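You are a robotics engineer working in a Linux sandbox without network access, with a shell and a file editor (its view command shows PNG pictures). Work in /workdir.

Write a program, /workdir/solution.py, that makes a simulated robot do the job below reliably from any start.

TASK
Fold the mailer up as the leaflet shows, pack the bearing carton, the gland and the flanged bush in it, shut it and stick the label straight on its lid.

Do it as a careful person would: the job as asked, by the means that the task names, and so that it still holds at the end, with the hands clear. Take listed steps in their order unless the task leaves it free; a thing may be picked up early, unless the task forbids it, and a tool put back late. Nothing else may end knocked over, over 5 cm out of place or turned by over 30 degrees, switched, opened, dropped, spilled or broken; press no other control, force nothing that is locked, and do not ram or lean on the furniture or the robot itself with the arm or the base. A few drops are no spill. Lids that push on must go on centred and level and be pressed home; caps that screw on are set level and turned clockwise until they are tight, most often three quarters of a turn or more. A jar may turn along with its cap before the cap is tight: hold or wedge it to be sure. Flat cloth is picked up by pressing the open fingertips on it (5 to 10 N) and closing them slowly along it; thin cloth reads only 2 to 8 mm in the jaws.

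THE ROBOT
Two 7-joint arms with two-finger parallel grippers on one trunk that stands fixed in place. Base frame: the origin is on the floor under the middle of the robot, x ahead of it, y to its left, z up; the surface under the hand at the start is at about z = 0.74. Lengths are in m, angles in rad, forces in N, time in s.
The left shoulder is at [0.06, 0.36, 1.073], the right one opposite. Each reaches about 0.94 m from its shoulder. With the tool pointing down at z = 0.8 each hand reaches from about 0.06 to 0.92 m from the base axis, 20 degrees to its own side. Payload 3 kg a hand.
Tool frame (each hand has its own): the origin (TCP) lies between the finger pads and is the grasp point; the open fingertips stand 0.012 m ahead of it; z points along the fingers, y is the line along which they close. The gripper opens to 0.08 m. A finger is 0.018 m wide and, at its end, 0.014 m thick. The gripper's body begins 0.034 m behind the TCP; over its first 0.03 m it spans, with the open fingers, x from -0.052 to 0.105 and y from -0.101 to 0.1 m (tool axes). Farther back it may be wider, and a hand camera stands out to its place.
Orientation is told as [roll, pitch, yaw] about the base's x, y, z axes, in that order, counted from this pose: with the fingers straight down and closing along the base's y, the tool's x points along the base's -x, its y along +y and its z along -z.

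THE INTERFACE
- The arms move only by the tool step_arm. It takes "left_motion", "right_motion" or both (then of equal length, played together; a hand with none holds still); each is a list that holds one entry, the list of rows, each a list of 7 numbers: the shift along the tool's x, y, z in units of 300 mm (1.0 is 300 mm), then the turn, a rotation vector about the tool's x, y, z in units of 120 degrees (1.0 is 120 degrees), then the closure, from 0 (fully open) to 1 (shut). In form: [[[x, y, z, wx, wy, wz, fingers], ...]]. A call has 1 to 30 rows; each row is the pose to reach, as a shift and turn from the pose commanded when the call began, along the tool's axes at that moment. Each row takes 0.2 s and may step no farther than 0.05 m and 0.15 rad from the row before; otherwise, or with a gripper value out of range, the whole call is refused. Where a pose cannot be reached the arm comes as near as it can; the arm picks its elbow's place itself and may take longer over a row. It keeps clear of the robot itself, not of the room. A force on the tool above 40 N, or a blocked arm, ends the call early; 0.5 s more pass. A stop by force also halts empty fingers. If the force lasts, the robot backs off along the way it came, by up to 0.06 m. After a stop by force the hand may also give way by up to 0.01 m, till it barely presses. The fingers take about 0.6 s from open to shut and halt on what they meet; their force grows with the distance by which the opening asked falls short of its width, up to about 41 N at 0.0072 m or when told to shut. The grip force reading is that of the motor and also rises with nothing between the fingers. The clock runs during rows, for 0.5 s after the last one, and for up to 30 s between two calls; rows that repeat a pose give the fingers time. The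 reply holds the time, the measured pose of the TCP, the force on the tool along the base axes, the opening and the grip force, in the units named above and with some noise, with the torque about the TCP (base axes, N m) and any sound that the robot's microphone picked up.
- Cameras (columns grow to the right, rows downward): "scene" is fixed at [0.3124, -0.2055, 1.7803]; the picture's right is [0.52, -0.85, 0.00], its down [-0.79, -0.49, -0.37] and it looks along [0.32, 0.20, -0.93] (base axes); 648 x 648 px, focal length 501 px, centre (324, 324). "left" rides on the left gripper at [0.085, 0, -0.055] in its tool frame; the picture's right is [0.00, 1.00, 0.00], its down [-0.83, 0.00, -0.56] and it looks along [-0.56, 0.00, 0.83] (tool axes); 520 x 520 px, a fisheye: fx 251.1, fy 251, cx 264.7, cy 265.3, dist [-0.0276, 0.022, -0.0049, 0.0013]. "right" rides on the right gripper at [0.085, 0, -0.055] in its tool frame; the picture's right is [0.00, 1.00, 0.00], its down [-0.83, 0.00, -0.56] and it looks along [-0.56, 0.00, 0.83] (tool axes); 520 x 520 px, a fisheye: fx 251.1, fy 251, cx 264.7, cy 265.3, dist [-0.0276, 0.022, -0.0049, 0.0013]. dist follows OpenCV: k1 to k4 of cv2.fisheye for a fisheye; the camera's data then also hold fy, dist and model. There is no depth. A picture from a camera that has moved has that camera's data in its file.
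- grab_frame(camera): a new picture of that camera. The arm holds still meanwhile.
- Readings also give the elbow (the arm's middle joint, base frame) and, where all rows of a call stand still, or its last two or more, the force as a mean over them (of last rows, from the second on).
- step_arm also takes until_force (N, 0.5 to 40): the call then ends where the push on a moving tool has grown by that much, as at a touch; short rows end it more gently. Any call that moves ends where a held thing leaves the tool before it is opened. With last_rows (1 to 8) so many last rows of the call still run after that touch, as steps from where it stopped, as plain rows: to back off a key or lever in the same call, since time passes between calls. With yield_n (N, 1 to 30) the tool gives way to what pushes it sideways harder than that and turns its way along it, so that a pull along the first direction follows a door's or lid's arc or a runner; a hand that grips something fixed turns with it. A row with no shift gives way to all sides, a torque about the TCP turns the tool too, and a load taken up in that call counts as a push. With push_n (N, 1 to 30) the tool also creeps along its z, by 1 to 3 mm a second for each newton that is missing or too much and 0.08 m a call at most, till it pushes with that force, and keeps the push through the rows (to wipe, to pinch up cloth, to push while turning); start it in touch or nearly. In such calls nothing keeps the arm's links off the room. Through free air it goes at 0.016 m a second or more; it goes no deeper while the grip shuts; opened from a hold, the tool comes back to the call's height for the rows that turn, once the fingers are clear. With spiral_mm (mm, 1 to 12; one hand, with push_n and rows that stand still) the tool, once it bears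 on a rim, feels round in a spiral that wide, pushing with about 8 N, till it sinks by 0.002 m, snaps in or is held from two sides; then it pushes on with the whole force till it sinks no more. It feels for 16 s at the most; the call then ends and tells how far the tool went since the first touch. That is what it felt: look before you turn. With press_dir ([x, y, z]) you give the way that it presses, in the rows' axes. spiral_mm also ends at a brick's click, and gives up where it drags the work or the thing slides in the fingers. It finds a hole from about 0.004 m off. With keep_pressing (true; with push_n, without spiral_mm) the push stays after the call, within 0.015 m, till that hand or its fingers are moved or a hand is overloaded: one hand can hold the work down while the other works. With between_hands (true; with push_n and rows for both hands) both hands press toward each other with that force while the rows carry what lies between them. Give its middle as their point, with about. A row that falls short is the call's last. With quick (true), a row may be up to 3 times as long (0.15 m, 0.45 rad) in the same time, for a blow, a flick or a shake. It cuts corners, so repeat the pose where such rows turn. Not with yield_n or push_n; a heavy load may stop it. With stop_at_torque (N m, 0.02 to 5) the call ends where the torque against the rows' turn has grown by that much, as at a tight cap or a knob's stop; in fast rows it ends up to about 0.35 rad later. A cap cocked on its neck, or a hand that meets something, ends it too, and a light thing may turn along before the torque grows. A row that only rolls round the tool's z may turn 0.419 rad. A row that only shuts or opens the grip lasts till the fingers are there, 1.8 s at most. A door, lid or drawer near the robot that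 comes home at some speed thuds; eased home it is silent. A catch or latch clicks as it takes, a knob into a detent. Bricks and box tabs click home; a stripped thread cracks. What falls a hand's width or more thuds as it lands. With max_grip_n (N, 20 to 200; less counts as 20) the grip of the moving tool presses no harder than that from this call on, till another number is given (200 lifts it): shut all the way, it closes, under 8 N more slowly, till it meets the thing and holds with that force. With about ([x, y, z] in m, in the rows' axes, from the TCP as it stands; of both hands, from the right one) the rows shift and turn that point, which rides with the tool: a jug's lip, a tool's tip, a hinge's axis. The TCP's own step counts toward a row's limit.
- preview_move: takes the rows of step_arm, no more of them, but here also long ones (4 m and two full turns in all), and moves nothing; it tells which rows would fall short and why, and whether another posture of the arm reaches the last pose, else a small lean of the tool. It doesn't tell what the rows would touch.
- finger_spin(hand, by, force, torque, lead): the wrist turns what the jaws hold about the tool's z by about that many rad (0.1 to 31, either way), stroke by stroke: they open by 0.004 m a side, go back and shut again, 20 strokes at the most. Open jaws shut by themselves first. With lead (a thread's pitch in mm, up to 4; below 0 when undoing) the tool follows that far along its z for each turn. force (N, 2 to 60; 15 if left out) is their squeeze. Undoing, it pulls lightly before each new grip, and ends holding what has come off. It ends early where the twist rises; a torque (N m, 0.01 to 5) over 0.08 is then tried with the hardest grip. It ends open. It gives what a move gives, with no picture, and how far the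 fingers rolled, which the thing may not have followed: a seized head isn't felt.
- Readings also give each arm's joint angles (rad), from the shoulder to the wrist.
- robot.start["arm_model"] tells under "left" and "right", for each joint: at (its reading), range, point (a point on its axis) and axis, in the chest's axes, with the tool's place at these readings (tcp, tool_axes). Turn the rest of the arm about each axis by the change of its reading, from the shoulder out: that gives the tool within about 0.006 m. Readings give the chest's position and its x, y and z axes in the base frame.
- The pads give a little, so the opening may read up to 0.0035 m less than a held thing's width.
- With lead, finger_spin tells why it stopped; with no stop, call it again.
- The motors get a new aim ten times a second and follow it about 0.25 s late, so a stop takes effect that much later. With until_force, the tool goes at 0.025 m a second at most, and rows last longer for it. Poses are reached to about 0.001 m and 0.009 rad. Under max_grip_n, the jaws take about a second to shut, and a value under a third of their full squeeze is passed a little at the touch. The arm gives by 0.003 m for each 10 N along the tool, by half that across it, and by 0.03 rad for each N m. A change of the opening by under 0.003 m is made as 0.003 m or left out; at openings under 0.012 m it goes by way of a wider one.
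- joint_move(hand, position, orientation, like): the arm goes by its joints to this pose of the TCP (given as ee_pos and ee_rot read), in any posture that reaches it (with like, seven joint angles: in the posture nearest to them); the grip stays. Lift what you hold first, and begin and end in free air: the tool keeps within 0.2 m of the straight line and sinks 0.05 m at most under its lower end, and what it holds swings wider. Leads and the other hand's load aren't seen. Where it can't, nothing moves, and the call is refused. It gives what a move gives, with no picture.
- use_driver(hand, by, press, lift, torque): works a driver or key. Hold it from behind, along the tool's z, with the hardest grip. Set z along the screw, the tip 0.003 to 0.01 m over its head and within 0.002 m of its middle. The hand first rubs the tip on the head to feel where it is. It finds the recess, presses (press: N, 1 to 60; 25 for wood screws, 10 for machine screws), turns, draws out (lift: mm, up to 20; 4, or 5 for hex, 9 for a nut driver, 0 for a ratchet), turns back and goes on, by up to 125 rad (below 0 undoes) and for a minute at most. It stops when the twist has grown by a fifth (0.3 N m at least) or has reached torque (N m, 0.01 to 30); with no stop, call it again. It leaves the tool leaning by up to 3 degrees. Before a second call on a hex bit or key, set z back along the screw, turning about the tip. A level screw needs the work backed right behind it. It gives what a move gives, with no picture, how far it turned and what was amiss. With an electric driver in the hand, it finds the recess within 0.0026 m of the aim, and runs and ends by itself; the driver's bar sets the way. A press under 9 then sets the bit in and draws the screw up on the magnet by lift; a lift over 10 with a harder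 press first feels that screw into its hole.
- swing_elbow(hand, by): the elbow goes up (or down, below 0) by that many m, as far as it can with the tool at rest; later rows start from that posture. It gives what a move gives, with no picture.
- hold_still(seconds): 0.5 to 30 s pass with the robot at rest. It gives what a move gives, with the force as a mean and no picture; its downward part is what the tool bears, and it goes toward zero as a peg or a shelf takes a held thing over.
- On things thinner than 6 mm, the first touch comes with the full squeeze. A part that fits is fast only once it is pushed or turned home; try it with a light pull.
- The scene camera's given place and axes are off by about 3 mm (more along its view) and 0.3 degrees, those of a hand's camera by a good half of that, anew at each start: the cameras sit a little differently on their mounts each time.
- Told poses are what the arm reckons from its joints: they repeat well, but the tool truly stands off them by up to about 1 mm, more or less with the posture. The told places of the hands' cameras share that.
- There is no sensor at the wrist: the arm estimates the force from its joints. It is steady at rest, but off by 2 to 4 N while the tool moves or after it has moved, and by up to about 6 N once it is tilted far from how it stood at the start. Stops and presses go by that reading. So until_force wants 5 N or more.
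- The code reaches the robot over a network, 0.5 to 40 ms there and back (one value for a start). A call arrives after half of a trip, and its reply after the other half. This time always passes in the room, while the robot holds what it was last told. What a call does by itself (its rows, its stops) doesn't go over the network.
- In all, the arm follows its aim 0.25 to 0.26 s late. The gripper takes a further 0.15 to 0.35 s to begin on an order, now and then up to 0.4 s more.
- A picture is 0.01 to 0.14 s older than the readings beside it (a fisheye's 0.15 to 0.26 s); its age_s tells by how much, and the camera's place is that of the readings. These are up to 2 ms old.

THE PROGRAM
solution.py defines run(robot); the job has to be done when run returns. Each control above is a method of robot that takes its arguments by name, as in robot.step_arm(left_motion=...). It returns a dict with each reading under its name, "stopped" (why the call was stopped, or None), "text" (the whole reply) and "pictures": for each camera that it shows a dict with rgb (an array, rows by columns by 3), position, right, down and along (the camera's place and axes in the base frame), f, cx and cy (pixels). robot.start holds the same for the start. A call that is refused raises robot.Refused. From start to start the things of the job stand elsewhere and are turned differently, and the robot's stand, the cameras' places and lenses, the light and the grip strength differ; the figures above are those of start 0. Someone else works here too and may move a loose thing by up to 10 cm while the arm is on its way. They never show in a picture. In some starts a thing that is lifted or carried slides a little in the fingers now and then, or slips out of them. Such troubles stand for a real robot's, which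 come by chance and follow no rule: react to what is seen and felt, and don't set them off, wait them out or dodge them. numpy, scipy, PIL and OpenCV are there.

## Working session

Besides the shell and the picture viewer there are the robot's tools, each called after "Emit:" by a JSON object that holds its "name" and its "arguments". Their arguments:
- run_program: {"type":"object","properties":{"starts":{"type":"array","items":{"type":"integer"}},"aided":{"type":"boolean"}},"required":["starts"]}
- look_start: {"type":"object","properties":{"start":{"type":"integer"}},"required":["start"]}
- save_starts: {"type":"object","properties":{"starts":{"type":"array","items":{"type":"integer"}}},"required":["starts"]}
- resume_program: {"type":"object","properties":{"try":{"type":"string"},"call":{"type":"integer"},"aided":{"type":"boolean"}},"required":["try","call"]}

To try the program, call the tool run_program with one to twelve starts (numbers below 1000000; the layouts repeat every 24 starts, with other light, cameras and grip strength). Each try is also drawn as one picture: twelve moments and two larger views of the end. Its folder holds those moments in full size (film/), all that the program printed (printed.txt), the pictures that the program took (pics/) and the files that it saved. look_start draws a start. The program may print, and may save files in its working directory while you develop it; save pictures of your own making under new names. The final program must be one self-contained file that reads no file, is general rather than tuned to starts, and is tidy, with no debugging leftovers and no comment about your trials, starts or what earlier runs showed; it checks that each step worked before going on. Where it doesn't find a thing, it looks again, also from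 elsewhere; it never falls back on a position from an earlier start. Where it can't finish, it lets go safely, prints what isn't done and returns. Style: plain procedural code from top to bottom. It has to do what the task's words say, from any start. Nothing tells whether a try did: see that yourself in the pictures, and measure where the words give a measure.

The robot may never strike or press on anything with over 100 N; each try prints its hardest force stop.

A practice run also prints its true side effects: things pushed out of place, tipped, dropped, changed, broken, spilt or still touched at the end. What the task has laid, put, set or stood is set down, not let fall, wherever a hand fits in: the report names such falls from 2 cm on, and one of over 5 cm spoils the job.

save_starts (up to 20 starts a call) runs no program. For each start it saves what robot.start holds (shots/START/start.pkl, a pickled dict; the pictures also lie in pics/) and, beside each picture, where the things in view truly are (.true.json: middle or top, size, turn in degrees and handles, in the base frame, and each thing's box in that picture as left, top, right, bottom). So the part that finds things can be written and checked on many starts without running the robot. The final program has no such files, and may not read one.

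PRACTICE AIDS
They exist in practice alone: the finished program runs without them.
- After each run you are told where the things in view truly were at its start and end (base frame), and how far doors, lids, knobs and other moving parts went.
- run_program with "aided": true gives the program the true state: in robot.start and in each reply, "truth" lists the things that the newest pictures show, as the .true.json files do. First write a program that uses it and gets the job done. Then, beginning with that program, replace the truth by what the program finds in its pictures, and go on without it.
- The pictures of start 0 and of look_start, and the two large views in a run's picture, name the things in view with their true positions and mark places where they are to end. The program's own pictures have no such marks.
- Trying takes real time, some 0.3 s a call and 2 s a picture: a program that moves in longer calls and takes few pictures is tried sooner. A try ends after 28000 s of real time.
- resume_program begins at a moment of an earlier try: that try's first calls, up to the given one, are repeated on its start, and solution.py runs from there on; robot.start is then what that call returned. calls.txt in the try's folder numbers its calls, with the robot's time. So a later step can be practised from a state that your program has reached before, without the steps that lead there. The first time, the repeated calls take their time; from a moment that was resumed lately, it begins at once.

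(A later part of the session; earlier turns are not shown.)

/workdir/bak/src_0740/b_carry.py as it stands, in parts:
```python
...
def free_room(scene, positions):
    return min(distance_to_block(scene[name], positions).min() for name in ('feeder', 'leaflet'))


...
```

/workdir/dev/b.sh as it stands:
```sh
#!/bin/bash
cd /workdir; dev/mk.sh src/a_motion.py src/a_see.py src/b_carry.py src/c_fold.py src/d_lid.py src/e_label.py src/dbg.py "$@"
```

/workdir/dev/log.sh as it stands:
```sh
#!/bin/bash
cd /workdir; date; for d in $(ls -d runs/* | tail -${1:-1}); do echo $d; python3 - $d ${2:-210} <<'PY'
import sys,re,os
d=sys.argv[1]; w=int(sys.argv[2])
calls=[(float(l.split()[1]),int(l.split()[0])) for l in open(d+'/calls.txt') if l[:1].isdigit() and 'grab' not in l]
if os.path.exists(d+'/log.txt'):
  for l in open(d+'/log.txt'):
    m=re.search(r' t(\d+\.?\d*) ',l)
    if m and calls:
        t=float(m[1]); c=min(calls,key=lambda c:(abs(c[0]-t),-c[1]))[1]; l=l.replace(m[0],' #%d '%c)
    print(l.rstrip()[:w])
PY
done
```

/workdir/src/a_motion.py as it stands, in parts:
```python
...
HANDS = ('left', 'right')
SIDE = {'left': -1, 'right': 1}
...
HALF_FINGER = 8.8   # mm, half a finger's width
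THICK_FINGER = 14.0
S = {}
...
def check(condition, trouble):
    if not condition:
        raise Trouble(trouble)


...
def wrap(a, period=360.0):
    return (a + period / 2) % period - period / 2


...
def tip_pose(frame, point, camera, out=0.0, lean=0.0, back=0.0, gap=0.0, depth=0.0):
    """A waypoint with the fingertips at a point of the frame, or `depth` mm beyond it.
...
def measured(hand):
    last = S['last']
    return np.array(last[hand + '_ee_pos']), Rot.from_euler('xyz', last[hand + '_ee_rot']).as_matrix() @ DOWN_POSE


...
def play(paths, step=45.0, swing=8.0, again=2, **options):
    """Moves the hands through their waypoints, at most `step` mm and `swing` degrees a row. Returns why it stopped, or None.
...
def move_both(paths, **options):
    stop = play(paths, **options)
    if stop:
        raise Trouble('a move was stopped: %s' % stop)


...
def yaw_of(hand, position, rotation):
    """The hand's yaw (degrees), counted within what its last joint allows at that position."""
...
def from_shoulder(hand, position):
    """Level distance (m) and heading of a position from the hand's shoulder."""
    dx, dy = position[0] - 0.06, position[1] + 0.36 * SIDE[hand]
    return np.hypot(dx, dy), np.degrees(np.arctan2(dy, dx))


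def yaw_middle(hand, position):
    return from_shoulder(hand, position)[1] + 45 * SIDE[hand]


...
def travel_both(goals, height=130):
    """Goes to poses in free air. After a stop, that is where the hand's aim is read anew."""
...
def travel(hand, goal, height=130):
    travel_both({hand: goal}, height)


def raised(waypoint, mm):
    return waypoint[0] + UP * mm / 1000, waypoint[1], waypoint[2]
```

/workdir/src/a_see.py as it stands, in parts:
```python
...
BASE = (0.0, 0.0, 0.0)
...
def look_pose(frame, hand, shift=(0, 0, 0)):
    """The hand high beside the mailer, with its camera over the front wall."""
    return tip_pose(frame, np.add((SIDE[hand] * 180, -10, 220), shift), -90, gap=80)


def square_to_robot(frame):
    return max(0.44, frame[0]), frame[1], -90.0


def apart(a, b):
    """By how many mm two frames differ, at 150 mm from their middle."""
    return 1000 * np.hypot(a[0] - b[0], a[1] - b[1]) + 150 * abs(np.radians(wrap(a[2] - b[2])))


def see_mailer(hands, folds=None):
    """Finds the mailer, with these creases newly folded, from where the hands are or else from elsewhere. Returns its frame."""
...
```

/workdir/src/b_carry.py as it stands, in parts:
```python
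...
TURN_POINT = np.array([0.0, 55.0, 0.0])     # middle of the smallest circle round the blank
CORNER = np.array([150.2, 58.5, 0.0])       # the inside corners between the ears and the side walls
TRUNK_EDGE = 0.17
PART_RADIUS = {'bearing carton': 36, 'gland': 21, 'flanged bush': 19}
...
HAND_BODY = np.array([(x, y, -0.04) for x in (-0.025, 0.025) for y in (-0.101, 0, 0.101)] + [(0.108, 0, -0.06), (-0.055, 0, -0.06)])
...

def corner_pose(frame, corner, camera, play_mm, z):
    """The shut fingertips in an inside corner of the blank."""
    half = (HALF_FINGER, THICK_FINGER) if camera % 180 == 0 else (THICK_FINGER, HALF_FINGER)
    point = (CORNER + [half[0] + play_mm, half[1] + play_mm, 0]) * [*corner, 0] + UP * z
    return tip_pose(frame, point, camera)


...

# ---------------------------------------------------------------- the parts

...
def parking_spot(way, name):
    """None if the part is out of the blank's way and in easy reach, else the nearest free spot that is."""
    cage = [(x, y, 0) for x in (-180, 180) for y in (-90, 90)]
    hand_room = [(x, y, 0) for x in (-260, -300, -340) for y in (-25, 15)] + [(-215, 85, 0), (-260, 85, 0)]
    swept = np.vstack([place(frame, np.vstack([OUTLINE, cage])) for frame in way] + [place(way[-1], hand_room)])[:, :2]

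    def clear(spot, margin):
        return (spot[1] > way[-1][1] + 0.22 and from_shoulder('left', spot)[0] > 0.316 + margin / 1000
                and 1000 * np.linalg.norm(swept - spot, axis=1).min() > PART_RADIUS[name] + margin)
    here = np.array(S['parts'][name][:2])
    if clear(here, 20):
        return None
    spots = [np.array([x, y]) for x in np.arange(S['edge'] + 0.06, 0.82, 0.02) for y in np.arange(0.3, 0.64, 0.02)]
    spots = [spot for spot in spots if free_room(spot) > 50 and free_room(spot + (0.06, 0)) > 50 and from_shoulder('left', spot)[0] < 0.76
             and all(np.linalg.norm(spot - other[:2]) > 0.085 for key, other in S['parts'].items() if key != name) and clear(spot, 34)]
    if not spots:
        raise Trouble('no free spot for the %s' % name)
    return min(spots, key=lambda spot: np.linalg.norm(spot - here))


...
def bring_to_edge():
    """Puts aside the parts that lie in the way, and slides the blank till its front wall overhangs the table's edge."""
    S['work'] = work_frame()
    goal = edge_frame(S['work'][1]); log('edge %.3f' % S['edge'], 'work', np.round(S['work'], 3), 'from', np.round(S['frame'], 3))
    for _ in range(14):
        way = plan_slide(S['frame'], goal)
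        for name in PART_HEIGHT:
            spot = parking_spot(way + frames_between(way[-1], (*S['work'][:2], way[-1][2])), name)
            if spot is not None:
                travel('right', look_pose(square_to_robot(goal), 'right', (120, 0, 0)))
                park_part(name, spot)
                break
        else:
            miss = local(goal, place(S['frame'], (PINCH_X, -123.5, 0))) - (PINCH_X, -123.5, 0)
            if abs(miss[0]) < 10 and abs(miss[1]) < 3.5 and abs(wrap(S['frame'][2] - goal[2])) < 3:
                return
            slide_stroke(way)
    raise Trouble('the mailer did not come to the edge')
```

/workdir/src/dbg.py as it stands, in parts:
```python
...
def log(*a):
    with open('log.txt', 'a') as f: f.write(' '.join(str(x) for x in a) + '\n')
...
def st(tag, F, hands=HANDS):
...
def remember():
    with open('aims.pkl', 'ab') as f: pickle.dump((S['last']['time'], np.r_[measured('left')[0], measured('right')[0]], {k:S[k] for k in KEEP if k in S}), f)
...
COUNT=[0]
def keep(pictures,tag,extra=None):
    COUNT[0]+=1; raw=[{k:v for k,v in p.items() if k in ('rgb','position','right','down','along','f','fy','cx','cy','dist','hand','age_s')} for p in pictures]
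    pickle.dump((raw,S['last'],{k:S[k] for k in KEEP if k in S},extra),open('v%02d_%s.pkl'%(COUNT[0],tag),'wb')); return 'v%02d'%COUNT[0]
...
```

```bash
cd /workdir; python3 - <<'E'
s=open('src/b_carry.py').read()
a=s.index('def corner_pose'); b=s.index('# ---------------------------------------------------------------- the parts')
s=s[:a]+'''def corner_pose(frame, side, corner, camera, play_mm=4.0, z=0.0):
    """The shut fingertips in an inside corner of the blank: beside the front ear or the back ear, or in the notch beside the lid."""
    wide, deep = (HALF_FINGER, THICK_FINGER) if camera % 180 == 0 else (THICK_FINGER, HALF_FINGER)
    x, y = {'front': (150.2 + wide + play_mm, -59 - deep - play_mm), 'back': (150.2 + wide + play_mm, 59 + deep + play_mm),
            'notch': (93.5 + 2 * deep + wide + 2 * play_mm, 120 + deep + play_mm)}[corner]
    return tip_pose(frame, (side * x, y, z), camera)


def corner_reach(hand, way, side, corner, camera):
    """For how many frames of the way a hand can stay in that corner."""
    first = yaw_of(hand, *corner_pose(way[0], side, corner, camera)[:2]) - way[0][2]
    for count, frame in enumerate(way):
        position, rotation, _ = corner_pose(frame, side, corner, camera)
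        if (abs(first + frame[2] - yaw_middle(hand, position)) > 145 or not 0.325 < from_shoulder(hand, position)[0] < 0.86
                or free_room(position + HAND_BODY @ rotation.T) < 8):
            return count
    return len(way)


def choose_hold(way):
    """The two opposite corners in which the hands can take the blank farthest along its way, and how far that is."""
    holds = []
    for corners, side in product((('back', 'front'), ('front', 'back'), ('notch', 'notch')), (1, -1)):
        hold = {hand: (SIDE[hand] * side, corner) for hand, corner in zip(HANDS, corners)}
        crossed = [corner_pose(frame, *hold['left'], 0)[0][1] - corner_pose(frame, *hold['right'], 0)[0][1] < 0.04 for frame in way]
        count = (crossed + [True]).index(True)
        for hand in HANDS:
            reach, _, camera = max((corner_reach(hand, way, *hold[hand], camera), -abs(wrap(way[0][2] + camera - 180)), camera)
                                   for camera in (0, 90, 180, 270))
            count, hold[hand] = min(count, reach), (*hold[hand], camera)
        holds.append((count, hold))
    return max(holds, key=lambda entry: entry[0])


def slide_stroke(way):
    """Takes the blank along as much of the way as one hold allows, unless it has moved or a fingertip comes down on it."""
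    count, hold = choose_hold(way); log('hold', hold, count, len(way))
    check(count > 1, 'the hands have no room to slide the mailer')

    def poses(frames, play_mm, z):
        return {hand: [corner_pose(frame, *hold[hand], play_mm, z) for frame in frames] for hand in HANDS}
    travel_both({hand: corner_pose(way[0], *hold[hand], 9, 110) for hand in HANDS})
    if apart(see_mailer(HANDS), way[0]) > 6:
        return
    travel_both({hand: corner_pose(way[0], *hold[hand], 9, 10) for hand in HANDS}, 20)
    if not play(poses(way[:1], 9, 0.4), 3) and all(measured(hand)[0][2] - S['aim'][hand][0][2] < 0.0015 for hand in HANDS):
        stop = play(poses(way[:1], 1, 0.4), 3) or play(poses(way[1:count], 1, 0.4), 16, 4.5); st('slid', way[count - 1])
        S['frame'] = min(way, key=lambda frame: sum(np.linalg.norm(corner_pose(frame, *hold[hand])[0] - measured(hand)[0]) for hand in HANDS))
        if not stop:
            play(poses([way[count - 1]], 5, 0.4), 3)
    move_both({hand: [raised(S['aim'][hand], 130)] for hand in HANDS})
    see_mailer(HANDS)


'''+s[b:]
s=s.replace("CORNER = np.array([150.2, 58.5, 0.0])       # the inside corners between the ears and the side walls\n","")
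s=s.replace("cage = [(x, y, 0) for x in (-180, 180) for y in (-90, 90)]","cage = [(x, y, 0) for x in (-175, 175) for y in (-90, 90, 140)]")
open('src/b_carry.py','w').write(s)
E
python3 dev/v8.py | awk '{printf "%s:", $1; for(i=17;i<=NF;i++) printf " %s",$i; printf " | "}'; dev/b.sh
```

```text
0: 15/15 | 1: 32/32 | 2: 10/10 | 3: 13/13 | 4: 17/17 | 5: 24/50 22/26 3/3 | 6: 14/22 9/9 | 7: 17/21 3/3 | 8: 14/14 | 9: 14/14 | 10: 23/44 14/23 11/11 | 11: 22/22 | 12: 12/60 19/50 17/25 9/9 | 13: 25/47 23/23 | 14: 17/17 | 15: 26/26 | 16: 24/24 | 17: 22/44 23/23 | 18: 22/22 | 19: 23/23 | 20: 9/9 | 21: 17/39 23/23 | 22: 7/34 29/29 | 23: 24/24 | 
```

Emit:
{"name": "resume_program", "arguments": {"try": "089_start25", "call": 45, "aided": true}}

```text
start 25: the program ran to its end; ended at 94 s after 15 calls; force stops 0; side effects: sp bush is still touched; picture: runs/091_start25/film.png
truly, at the start (base frame, m): mailer middle [0.58, -0.236, 0.741], turned -8.0 degrees; bearing carton middle [0.45, 0.166, 0.748], turned -34.0 degrees; mailer inside top [0.58, -0.232, 0.743], turned -8.0 degrees; gland middle [0.652, 0.284, 0.748], turned 131.0 degrees; flanged bush middle [0.396, 0.071, 0.749], turned 149.0 degrees; label middle [0.435, -0.415, 0.815], turned -119.0 degrees; mailer front wall middle [0.567, -0.326, 0.741], turned to 0.0 degrees (shut 90.0, open 0.0); label feeder middle [0.473, -0.436, 0.777], turned -119.0 degrees; mailer right front ear middle [0.687, -0.342, 0.741], turned to -0.0 degrees (shut 90.0, open 0.0); mailer left front ear middle [0.447, -0.308, 0.741], turned to -0.0 degrees (shut 90.0, open 0.0); mailer tuck flap middle [0.617, 0.029, 0.741], turned to -0.0 degrees (shut 90.0, open 0.0); mailer right outer wall middle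 [0.709, -0.254, 0.741], turned to -0.0 degrees (shut 90.0, open 0.0); mailer left outer wall middle [0.45, -0.218, 0.741], turned to -0.0 degrees (shut 90.0, open 0.0); mailer back wall middle [0.592, -0.145, 0.741], turned to -0.0 degrees (shut 90.0, open 0.0); mailer right wall top middle [0.745, -0.259, 0.741], turned to 0.0 degrees (shut 90.0, open 0.0); mailer left wall top middle [0.414, -0.212, 0.741], turned to 0.0 degrees (shut 90.0, open 0.0)
truly, at the end (base frame, m): mailer middle [0.58, -0.236, 0.741], turned -8.0 degrees; bearing carton middle [0.583, 0.419, 0.748], turned 6.0 degrees; mailer inside top [0.58, -0.232, 0.743], turned -8.0 degrees; gland middle [0.664, 0.32, 0.748], turned 146.0 degrees; flanged bush middle [0.425, -0.131, 0.874], turned 171.0 degrees; label middle [0.435, -0.415, 0.815], turned -119.0 degrees; mailer left back ear middle [0.472, -0.13, 0.742], turned to 0.0 degrees (shut 90.0, open 0.0); mailer left wall top middle [0.414, -0.213, 0.741], turned to -0.0 degrees (shut 90.0, open 0.0); mailer left inner wall middle [0.38, -0.208, 0.741], turned to -0.0 degrees (shut 90.0, open 0.0); mailer left outer wall middle [0.45, -0.218, 0.741], turned to -0.0 degrees (shut 90.0, open 0.0); mailer left lid wing middle [0.495, -0.04, 0.741], turned to -0.0 degrees (shut 90.0, open 0.0); mailer back wall middle [0.593, -0.145, 0.742], turned to -0.0 degrees (shut 90.0, open 0.0); mailer left front ear middle [0.447, -0.308, 0.741], turned to -0.0 degrees (shut 90.0, open 0.0); mailer front wall middle [0.567, -0.326, 0.741], turned to 0.0 degrees (shut 90.0, open 0.0); mailer lid middle [0.605, -0.056, 0.741], turned to -0.0 degrees (shut 90.0, open 0.0); label feeder middle [0.473, -0.436, 0.777], turned -119.0 degrees
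truly, parts that move: mailer front wall turns from 90 (shut) to 0 (open) degrees: 0 at the start, 0 to 0 on the way, 0 at the end; mailer right front ear turns from 90 (shut) to 0 (open) degrees: -0 at the start, -0 to -0 on the way, 0 at the end; mailer left front ear turns from 90 (shut) to 0 (open) degrees: -0 at the start, -0 to -0 on the way, -0 at the end; mailer tuck flap turns from 90 (shut) to 0 (open) degrees: -0 at the start, -0 to -0 on the way, -0 at the end; mailer right outer wall turns from 90 (shut) to 0 (open) degrees: -0 at the start, -0 to -0 on the way, 0 at the end; mailer left outer wall turns from 90 (shut) to 0 (open) degrees: -0 at the start, -0 to -0 on the way, -0 at the end; mailer back wall turns from 90 (shut) to 0 (open) degrees: -0 at the start, -0 to -0 on the way, -0 at the end; mailer right wall top turns from 90 (shut) to 0 (open) degrees: 0 at the start, 0 to 0 on the way, -0 at the end
Stopped, as a move was stopped: out of reach. Not done: sliding the mailer to the edge, folding the mailer, packing the parts, shutting the lid, sticking the label.
```

```bash
cd /workdir; dev/log.sh 1 150
```

```text
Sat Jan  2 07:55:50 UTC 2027
runs/091_start25
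edge 0.304 work [  0.48   0.09 -90.  ] from [ 0.58  -0.235 -8.031]
hold {'left': (-1, 'back', 180), 'right': (1, 'front', 0)} 31 31
v01 lr #49 fit 0.022 err(-0.1 -0.0 -0.1) moved 0.7
   MISFIT
v02 lr #55 fit 0.022 err(-0.1 -0.3 -0.1) moved 0.5
   MISFIT
STOP out of reach ['ar as the arm can: row 2 (row 2: the arm would meet the other arm; short by 0.012 m and 0.105 rad)'] [[0.377, 0.518, 0.581, 1.972,
TROUBLE a move was stopped: out of reach
trouble #59 L(-167.6 82.8 142.3) F(-3 -3 -1) g27.7 R(-61.1 -19.7 206.5) F(3 -2 2) g79.8 M(0.1 0.4 0.1)
```

```bash
cd /workdir; python3 - <<'E'
s=open('src/b_carry.py').read()
s=s.replace("travel('right', look_pose(square_to_robot(goal), 'right', (120, 0, 0)))","travel('right', rest_pose('right'), 200)")
open('src/b_carry.py','w').write(s)
s=open('src/a_see.py').read()
s=s.replace('''def square_to_robot''','''def rest_pose(hand):
    return tip_pose(BASE, (480, -SIDE[hand] * 430, 230), 180, gap=80)


def square_to_robot''')
open('src/a_see.py','w').write(s)
s=open('src/dbg.py').read()
s=s.replace("    COUNT[0]+=1; raw","    remember(); COUNT[0]+=1; raw")
open('src/dbg.py','w').write(s)
E
dev/b.sh
```

```text
(no output)
```

Emit:
{"name": "run_program", "arguments": {"starts": [25,28], "aided": true}}

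```text
start 25: the program ran to its end; ended at 229 s after 196 calls; force stops 0; side effects: none; picture: runs/092_start25/film.png
truly, at the start (base frame, m): mailer middle [0.58, -0.236, 0.741], turned -8.0 degrees; bearing carton middle [0.45, 0.166, 0.748], turned -34.0 degrees; mailer inside top [0.58, -0.232, 0.743], turned -8.0 degrees; gland middle [0.652, 0.284, 0.748], turned 131.0 degrees; flanged bush middle [0.396, 0.071, 0.749], turned 149.0 degrees; label middle [0.435, -0.415, 0.815], turned -119.0 degrees; mailer front wall middle [0.567, -0.326, 0.741], turned to 0.0 degrees (shut 90.0, open 0.0); label feeder middle [0.473, -0.436, 0.777], turned -119.0 degrees; mailer right front ear middle [0.687, -0.342, 0.741], turned to -0.0 degrees (shut 90.0, open 0.0); mailer left front ear middle [0.447, -0.308, 0.741], turned to -0.0 degrees (shut 90.0, open 0.0); mailer tuck flap middle [0.617, 0.029, 0.741], turned to -0.0 degrees (shut 90.0, open 0.0); mailer right outer wall middle [0.709, -0.254, 0.741], turned to -0.0 degrees (shut 90.0, open 0.0); mailer left outer wall middle [0.45, -0.218, 0.741], turned to -0.0 degrees (shut 90.0, open 0.0); mailer back wall middle [0.592, -0.145, 0.741], turned to -0.0 degrees (shut 90.0, open 0.0); mailer right wall top middle [0.745, -0.259, 0.741], turned to 0.0 degrees (shut 90.0, open 0.0); mailer left wall top middle [0.414, -0.212, 0.741], turned to 0.0 degrees (shut 90.0, open 0.0)
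truly, at the end (base frame, m): mailer middle [0.413, 0.09, 0.742], turned -88.0 degrees; bearing carton middle [0.583, 0.42, 0.748], turned 5.0 degrees; mailer inside top [0.417, 0.09, 0.743], turned -88.0 degrees; gland middle [0.643, 0.32, 0.748], turned 145.0 degrees; flanged bush middle [0.404, 0.46, 0.749], turned -165.0 degrees; label middle [0.435, -0.415, 0.815], turned -119.0 degrees; mailer left back ear middle [0.5, 0.214, 0.742], turned to 0.0 degrees (shut 90.0, open 0.0); mailer right front ear middle [0.326, -0.033, 0.742], turned to 0.0 degrees (shut 90.0, open 0.0); mailer left wall top middle [0.408, 0.257, 0.742], turned to 0.0 degrees (shut 90.0, open 0.0); mailer right wall top middle [0.417, -0.077, 0.742], turned to 0.1 degrees (shut 90.0, open 0.0); mailer left inner wall middle [0.407, 0.292, 0.742], turned to 0.0 degrees (shut 90.0, open 0.0); mailer left outer wall middle [0.409, 0.221, 0.742], turned to -0.0 degrees (shut 90.0, open 0.0); mailer right inner wall middle [0.418, -0.112, 0.742], turned to 0.0 degrees (shut 90.0, open 0.0); mailer right outer wall middle [0.416, -0.041, 0.742], turned to -0.0 degrees (shut 90.0, open 0.0); mailer left lid wing middle [0.592, 0.206, 0.742], turned to 0.2 degrees (shut 90.0, open 0.0); mailer back wall middle [0.504, 0.093, 0.742], turned to -0.0 degrees (shut 90.0, open 0.0)
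truly, parts that move: mailer front wall turns from 90 (shut) to 0 (open) degrees: 0 at the start, 0 to 0 on the way, 0 at the end; mailer right front ear turns from 90 (shut) to 0 (open) degrees: -0 at the start, -0 to 0.2 on the way, 0 at the end; mailer left front ear turns from 90 (shut) to 0 (open) degrees: -0 at the start, -0 to 0.1 on the way, 0.1 at the end; mailer tuck flap turns from 90 (shut) to 0 (open) degrees: -0 at the start, -0 to -0 on the way, -0 at the end; mailer right outer wall turns from 90 (shut) to 0 (open) degrees: -0 at the start, -0 to -0 on the way, -0 at the end; mailer left outer wall turns from 90 (shut) to 0 (open) degrees: -0 at the start, -0 to -0 on the way, -0 at the end; mailer back wall turns from 90 (shut) to 0 (open) degrees: -0 at the start, -0 to -0 on the way, -0 at the end; mailer right wall top turns from 90 (shut) to 0 (open) degrees: 0 at the start, 0 to 0.1 on the way, 0.1 at the end
Stopped, as the mailer did not come to the edge. Not done: sliding the mailer to the edge, folding the mailer, packing the parts, shutting the lid, sticking the label.

start 28: the program ran to its end; ended at 349 s after 263 calls; force stops 1, the hardest at 54 N; side effects: sp box front is still touched; sp box left side is still touched; sp box left inner is still touched; sp box right front ear is still touched; picture: runs/092_start28/film.png
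truly, at the start (base frame, m): mailer middle [0.451, -0.084, 0.741], turned -91.0 degrees; bearing carton middle [0.571, 0.138, 0.748], turned 106.0 degrees; mailer inside top [0.455, -0.084, 0.743], turned -91.0 degrees; gland middle [0.397, 0.25, 0.748], turned 152.0 degrees; flanged bush middle [0.311, 0.153, 0.749], turned 173.0 degrees; label middle [0.534, -0.365, 0.815], turned -95.0 degrees; label feeder middle [0.576, -0.369, 0.777], turned -95.0 degrees; mailer right lid wing middle [0.631, -0.199, 0.741], turned to 0.0 degrees (shut 90.0, open 0.0); mailer right back ear middle [0.539, -0.207, 0.741], turned to 0.0 degrees (shut 90.0, open 0.0); mailer right inner wall middle [0.447, -0.286, 0.741], turned to 0.0 degrees (shut 90.0, open 0.0); mailer left inner wall middle [0.456, 0.118, 0.741], turned to 0.0 degrees (shut 90.0, open 0.0); mailer right wall top middle [0.447, -0.25, 0.741], turned to 0.0 degrees (shut 90.0, open 0.0); mailer left wall top middle [0.455, 0.083, 0.741], turned to 0.0 degrees (shut 90.0, open 0.0); mailer right outer wall middle [0.448, -0.215, 0.741], turned to -0.0 degrees (shut 90.0, open 0.0); mailer left outer wall middle [0.454, 0.047, 0.741], turned to -0.0 degrees (shut 90.0, open 0.0); mailer left back ear middle [0.544, 0.036, 0.741], turned to 0.0 degrees (shut 90.0, open 0.0)
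truly, at the end (base frame, m): mailer middle [0.466, 0.087, 0.741], turned -88.0 degrees; bearing carton middle [0.652, 0.321, 0.748], turned 86.0 degrees; mailer inside top [0.47, 0.087, 0.743], turned -88.0 degrees; gland middle [0.414, 0.48, 0.748], turned 169.0 degrees; flanged bush middle [0.536, 0.42, 0.749], turned -150.0 degrees; mailer left wall top middle [0.463, 0.182, 0.807], turned to 75.6 degrees (shut 90.0, open 0.0); mailer left inner wall middle [0.464, 0.146, 0.808], turned to 14.6 degrees (shut 90.0, open 0.0); mailer right front ear middle [0.433, -0.01, 0.776], turned to 88.1 degrees (shut 90.0, open 0.0); mailer left outer wall middle [0.463, 0.185, 0.774], turned to 89.9 degrees (shut 90.0, open 0.0); mailer left front ear middle [0.427, 0.181, 0.776], turned to 89.5 degrees (shut 90.0, open 0.0); mailer front wall middle [0.403, 0.085, 0.774], turned to 83.3 degrees (shut 90.0, open 0.0); mailer left back ear middle [0.536, 0.184, 0.78], turned to 89.5 degrees (shut 90.0, open 0.0); mailer right outer wall middle [0.47, -0.044, 0.742], turned to 0.4 degrees (shut 90.0, open 0.0); mailer right wall top middle [0.471, -0.08, 0.742], turned to 0.5 degrees (shut 90.0, open 0.0); mailer back wall middle [0.553, 0.089, 0.757], turned to 29.3 degrees (shut 90.0, open 0.0); mailer right inner wall middle [0.472, -0.115, 0.743], turned to 0.2 degrees (shut 90.0, open 0.0)
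truly, parts that move: mailer right lid wing turns from 90 (shut) to 0 (open) degrees: 0 at the start, 0 to 0.5 on the way, 0.5 at the end; mailer right back ear turns from 90 (shut) to 0 (open) degrees: 0 at the start, -0.4 to 1.3 on the way, 1.3 at the end; mailer right inner wall turns from 90 (shut) to 0 (open) degrees: 0 at the start, 0 to 0.2 on the way, 0.2 at the end; mailer left inner wall turns from 90 (shut) to 0 (open) degrees: 0 at the start, 0 to 14.6 on the way, 14.6 at the end; mailer right wall top turns from 90 (shut) to 0 (open) degrees: 0 at the start, 0 to 0.5 on the way, 0.5 at the end; mailer left wall top turns from 90 (shut) to 0 (open) degrees: 0 at the start, 0 to 75.6 on the way, 75.6 at the end; mailer right outer wall turns from 90 (shut) to 0 (open) degrees: -0 at the start, -0 to 7 on the way, 0.4 at the end; mailer left outer wall turns from 90 (shut) to 0 (open) degrees: -0 at the start, -0 to 90.4 on the way, 89.9 at the end
Stopped, as a move was stopped: stopped in row 7 (left hand): the force on the tool passed its limit at 54 N (the readings are from after the stop); the commanded pose is now the measured one. Not done: folding the mailer, packing the parts, shutting the lid, sticking the label.
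```

```bash
cd /workdir; dev/log.sh 2 150 | grep -E "^(v|=|STOP|TROUBLE|trouble|runs|hold|slid|  |parts|label|Sat|edge)"
```

```text
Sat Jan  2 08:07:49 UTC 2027
runs/092_start25
v01 lrlr #7 fit 0.000 err(0.4 0.3 -0.0) moved 0.6
v02 label 1.00 [   0.436   -0.414 -119.204] err(-1.2 0.6 -0.2)
v03 bearing carton 1.09 [ 0.449  0.17  55.058] err(-1.3 3.5 -1) tilt 0
v04 gland 0.96 [  0.652   0.284 -21.415] err(-0.3 0.4 -2) tilt 0
v05 flanged bush 1.35 [0.396 0.071 0.   ] err(-0.1 -0.2 0) tilt 0
== STAGE done, 5 left #7 M(-0.4 -0.3 0.0)
edge 0.304 work [  0.48   0.09 -90.  ] from [ 0.58  -0.236 -8.038]
v06 bearing carton 0.96 [ 0.45   0.164 57.518] err(0.3 -1.7 2) tilt 0
v07 bearing carton 0.99 [0.585 0.419 7.915] err(2.3 -1.2 3) tilt 0
v08 gland 1.07 [  0.653   0.283 -18.22 ] err(1.2 -0.8 1) tilt 0
v09 gland 1.13 [ 0.644  0.319 -4.635] err(1.1 -0.6 0) tilt 0
v10 flanged bush 1.49 [0.395 0.071 0.   ] err(-0.6 0.0 0) tilt 0
v11 flanged bush 1.39 [0.404 0.459 0.   ] err(-0.2 -0.8 0) tilt 0
hold {'left': (-1, 'back', 180), 'right': (1, 'front', 0)} 31 31
v12 lr #53 fit 0.014 err(-0.1 -0.0 -0.1) moved 0.7
slid #60 L(-160.5 74.0 12.8) F(1 0 -1) g0.0 R(160.5 -74.4 13.0) F(2 1 -1) g0.0 M(-0.1 3.5 1.4)
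v13 lr #63 fit 0.000 err(-0.7 -0.1 -0.0) moved 7.0
hold {'left': (-1, 'back', 270), 'right': (1, 'front', 270)} 2 2
v14 lr #67 fit 0.001 err(-0.2 -0.0 -0.1) moved 0.8
slid #73 L(-165.5 68.4 12.5) F(1 -1 0) g0.0 R(165.7 -68.6 12.8) F(2 -2 0) g0.0 M(0.3 3.3 1.5)
v15 lr #76 fit 0.001 err(-0.2 0.4 0.0) moved 7.2
hold {'left': (-1, 'back', 270), 'right': (1, 'front', 270)} 2 2
v16 lr #80 fit 0.001 err(-0.2 0.3 -0.0) moved 0.5
slid #86 L(-165.0 68.9 13.0) F(0 1 -1) g0.0 R(166.0 -69.1 12.8) F(1 1 1) g0.0 M(0.1 3.1 1.6)
v17 lr #89 fit 0.000 err(-0.3 0.3 0.0) moved 7.2
hold {'left': (-1, 'back', 270), 'right': (1, 'front', 270)} 2 2
v18 lr #93 fit 0.001 err(-0.3 0.2 -0.1) moved 0.5
slid #99 L(-164.9 69.1 12.8) F(-1 -0 0) g0.0 R(165.6 -68.8 12.8) F(2 0 2) g0.0 M(0.1 3.2 1.5)
v19 lr #102 fit 0.001 err(-0.1 0.4 -0.0) moved 7.2
hold {'left': (-1, 'back', 270), 'right': (1, 'front', 270)} 2 2
v20 lr #106 fit 0.001 err(-0.2 0.3 -0.0) moved 0.5
slid #112 L(-165.5 68.6 12.5) F(-0 -0 -0) g0.0 R(165.9 -69.0 12.4) F(1 2 0) g0.0 M(0.3 3.2 1.5)
v21 lr #115 fit 0.001 err(-0.2 0.3 -0.1) moved 7.2
hold {'left': (-1, 'back', 270), 'right': (1, 'front', 270)} 2 2
v22 lr #119 fit 0.001 err(-0.4 0.2 -0.1) moved 0.5
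slid #125 L(-165.8 69.1 12.7) F(1 -4 1) g0.0 R(165.8 -69.5 12.5) F(1 0 2) g0.0 M(0.4 2.7 1.4)
v23 lr #128 fit 0.001 err(-0.1 0.5 0.0) moved 6.5
hold {'left': (-1, 'back', 270), 'right': (1, 'front', 270)} 2 2
v24 lr #132 fit 0.001 err(0.1 0.3 -0.0) moved 0.5
slid #138 L(-165.3 68.3 12.8) F(-0 -2 -0) g0.0 R(164.9 -68.3 12.7) F(1 -1 1) g0.0 M(-0.3 3.1 1.5)
v25 lr #141 fit 0.001 err(-0.3 0.5 -0.0) moved 7.1
hold {'left': (-1, 'back', 270), 'right': (1, 'front', 270)} 2 2
v26 lr #145 fit 0.001 err(-0.2 0.2 -0.1) moved 0.7
slid #151 L(-165.1 68.2 12.5) F(1 -0 0) g0.0 R(166.1 -69.2 12.5) F(2 -0 0) g0.0 M(0.3 3.2 1.6)
v27 lr #154 fit 0.000 err(-0.0 0.4 0.1) moved 7.2
hold {'left': (-1, 'back', 270), 'right': (1, 'front', 270)} 2 2
v28 lr #158 fit 0.001 err(-0.2 0.2 0.0) moved 0.6
slid #164 L(-165.1 68.6 12.4) F(1 -2 -1) g0.0 R(165.9 -68.8 12.5) F(1 0 0) g0.0 M(0.8 3.1 1.5)
v29 lr #167 fit 0.000 err(-0.4 0.4 0.0) moved 7.2
hold {'left': (-1, 'back', 270), 'right': (1, 'front', 270)} 2 2
v30 lr #171 fit 0.001 err(-0.3 0.6 -0.0) moved 0.6
slid #177 L(-164.8 68.1 12.4) F(-1 -2 1) g0.0 R(165.7 -69.2 12.3) F(2 1 1) g0.0 M(0.7 2.8 1.5)
v31 lr #180 fit 0.001 err(-0.2 0.5 -0.0) moved 6.9
hold {'left': (-1, 'back', 270), 'right': (1, 'front', 270)} 2 2
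v32 lr #184 fit 0.001 err(-0.2 0.4 -0.1) moved 0.6
slid #190 L(-165.2 68.8 12.3) F(1 -1 0) g0.0 R(165.8 -68.8 13.1) F(1 -0 -0) g0.0 M(-0.2 3.1 1.6)
v33 lr #193 fit 0.001 err(-0.3 0.2 -0.0) moved 7.2
TROUBLE the mailer did not come to the edge
trouble #193 L(-166.7 73.6 142.2) F(2 -2 -1) g0.0 R(167.8 -81.1 142.6) F(1 -2 1) g0.0 M(0.3 -0.2 0.0)
runs/092_start28
v01 lrlr #7 fit 0.000 err(0.2 0.1 0.1) moved 0.5
v02 label 1.00 [  0.534  -0.365 -94.992] err(-0.1 -0.1 0.0)
v03 bearing carton 1.01 [ 0.573  0.137 15.872] err(2.1 -0.8 -0) tilt 0
v04 gland 1.06 [0.396 0.251 2.641] err(-0.7 0.7 1) tilt 0
v05 flanged bush 1.31 [0.311 0.152 0.   ] err(-0.5 -0.7 0) tilt 0
== STAGE done, 5 left #7 M(-0.2 -0.1 -0.1)
edge 0.254 work [  0.465   0.09  -90.   ] from [ 4.5100e-01 -8.4000e-02 -9.1203e+01]
v06 bearing carton 1.03 [ 0.572  0.137 16.218] err(1.4 -0.6 0) tilt 0
v07 bearing carton 1.04 [ 0.653  0.321 85.943] err(1.3 -0.5 -0) tilt 0
v08 gland 1.12 [0.398 0.25  2.625] err(0.6 -0.5 1) tilt 0
STOP stopped in row 5 (left hand): the held thing left the tool; the commanded pose is now the  [] [[-0.305, 0.202, 0.113, 2.868, -0.281, 0.079, 0.325
v09 gland 1.11 [0.409 0.3   1.459] err(1.5 -3.2 0) tilt 0
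v10 gland 1.09 [0.408 0.303 1.348] err(0.5 0.0 0) tilt 0
v11 gland 1.12 [ 0.415  0.48  18.985] err(1.3 -0.2 -0) tilt 0
v12 flanged bush 1.36 [0.311 0.153 0.   ] err(-0.2 -0.1 0) tilt 0
v13 flanged bush 1.22 [0.534 0.42  0.   ] err(-2.3 -0.4 0) tilt 0
hold {'left': (-1, 'back', 270), 'right': (1, 'front', 270)} 17 17
v14 lr #66 fit 0.002 err(-0.2 -0.2 -0.0) moved 0.5
slid #72 L(-164.7 68.1 12.3) F(1 -1 -0) g0.0 R(166.6 -70.9 12.6) F(-0 0 -2) g0.0 M(1.0 3.1 1.6)
v15 lr #75 fit 0.001 err(0.1 0.3 0.0) moved 7.3
hold {'left': (-1, 'back', 270), 'right': (1, 'front', 270)} 2 2
v16 lr #79 fit 0.001 err(0.0 0.1 -0.0) moved 0.4
slid #85 L(-165.2 69.0 12.1) F(-1 -1 0) g0.0 R(166.3 -70.8 12.6) F(1 -0 -1) g0.0 M(0.9 3.0 1.5)
v17 lr #88 fit 0.001 err(0.1 -0.0 0.1) moved 7.1
hold {'left': (-1, 'back', 270), 'right': (1, 'front', 270)} 2 2
v18 lr #92 fit 0.001 err(-0.2 -0.1 -0.1) moved 0.1
slid #98 L(-164.9 68.3 12.2) F(0 -1 0) g0.0 R(166.3 -70.4 12.6) F(1 -1 -2) g0.0 M(0.7 2.8 1.5)
v19 lr #101 fit 0.001 err(0.1 0.2 0.0) moved 7.0
hold {'left': (-1, 'back', 270), 'right': (1, 'front', 270)} 2 2
v20 lr #105 fit 0.001 err(0.0 -0.1 -0.1) moved 0.2
slid #111 L(-164.6 67.8 12.4) F(-2 -2 -1) g0.0 R(166.3 -70.6 12.8) F(1 0 -1) g0.0 M(0.7 2.6 1.7)
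v21 lr #114 fit 0.001 err(0.1 0.2 -0.0) moved 7.0
hold {'left': (-1, 'back', 270), 'right': (1, 'front', 270)} 2 2
v22 lr #118 fit 0.001 err(-0.0 0.0 -0.2) moved 0.3
slid #124 L(-165.5 68.6 12.3) F(1 0 -0) g0.0 R(166.1 -70.3 12.5) F(-0 1 -0) g0.0 M(0.5 2.1 1.5)
v23 lr #127 fit 0.001 err(0.1 0.1 0.1) moved 6.2
hold {'left': (-1, 'back', 270), 'right': (1, 'front', 270)} 2 2
v24 lr #131 fit 0.001 err(0.1 -0.0 0.0) moved 0.4
slid #137 L(-164.9 68.5 12.2) F(-1 -1 0) g0.0 R(166.0 -71.0 12.6) F(1 1 -3) g0.0 M(0.2 1.5 1.7)
v25 lr #140 fit 0.001 err(0.4 0.3 -0.1) moved 6.0
hold {'left': (-1, 'back', 270), 'right': (1, 'front', 270)} 2 2
v26 lr #144 fit 0.001 err(0.1 0.1 -0.1) moved 0.6
slid #150 L(-165.0 68.6 12.3) F(-1 -1 -1) g0.0 R(166.0 -70.5 12.7) F(1 0 -2) g0.0 M(0.4 1.5 1.7)
v27 lr #153 fit 0.001 err(0.2 0.1 -0.0) moved 6.0
hold {'left': (-1, 'back', 270), 'right': (1, 'front', 270)} 2 2
v28 lr #157 fit 0.001 err(-0.1 -0.0 -0.1) moved 0.2
slid #163 L(-164.8 68.3 12.4) F(-1 -2 1) g0.0 R(166.1 -70.6 12.6) F(0 2 -0) g0.0 M(0.5 1.3 1.6)
v29 lr #166 fit 0.001 err(-0.1 0.2 0.1) moved 5.6
hold {'left': (-1, 'back', 270), 'right': (1, 'front', 270)} 2 2
v30 lr #170 fit 0.001 err(0.1 -0.1 -0.0) moved 0.4
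slid #176 L(-164.7 68.6 12.3) F(0 -1 1) g0.0 R(166.6 -71.0 12.5) F(1 2 -2) g0.0 M(0.5 1.2 1.6)
v31 lr #179 fit 0.001 err(0.1 -0.2 0.1) moved 5.6
== STAGE done, 4 left #179 M(-0.1 0.2 -0.1)
slid #191 L(-45.1 -86.8 100.2) F(1 -1 1) g0.0 R(75.9 -60.9 63.1) F(-1 -6 6) g2.7 M(2.4 -3.3 0.5)
v32 l #193 fit 0.008 err(0.6 0.5 -0.1) moved 4.2
v33 r #202 fit 0.008 err(0.5 0.2 0.1) moved 0.9
v34 r #214 fit 0.050 err(1.3 12.3 0.3) moved 0.9 rbe=92/?
   VISION OFF
v35 l #223 fit 0.014 err(-0.6 0.6 -0.2) moved 2.1 rbe=93/0
v36 l #235 fit 0.014 err(-0.1 -0.3 -0.0) moved 0.9 rbe=94/1 lfe=92/87 lbe=92/88
v37 l #247 fit 0.168 err(18.1 106.6 40.2) moved 1.2 fw=100/92 rbe=94/1 lfe=92/87 lbe=92/88 bw=81/36
   VISION OFF
v38 l #257 fit 0.006 err(-0.2 0.1 -0.0) moved 1.9 lbe=88/? bw=30/29 low=40/?
STOP stopped in row 7 (left hand): the force on the tool passed its limit at 54 N (the readings [] [[0.328, 0.216, 0.113, 2.618, 0.297, 0.267, 0.141],
TROUBLE a move was stopped: stopped in row 7 (left hand): the force on the tool passed its limit at 54 N (the readings are from after the stop); the c
trouble #262 L(-88.0 -4.6 79.7) F(1 -1 3) g32.7 R(75.7 -56.1 35.5) F(-1 -1 0) g8.1 M(0.7 3.6 1.9)
```

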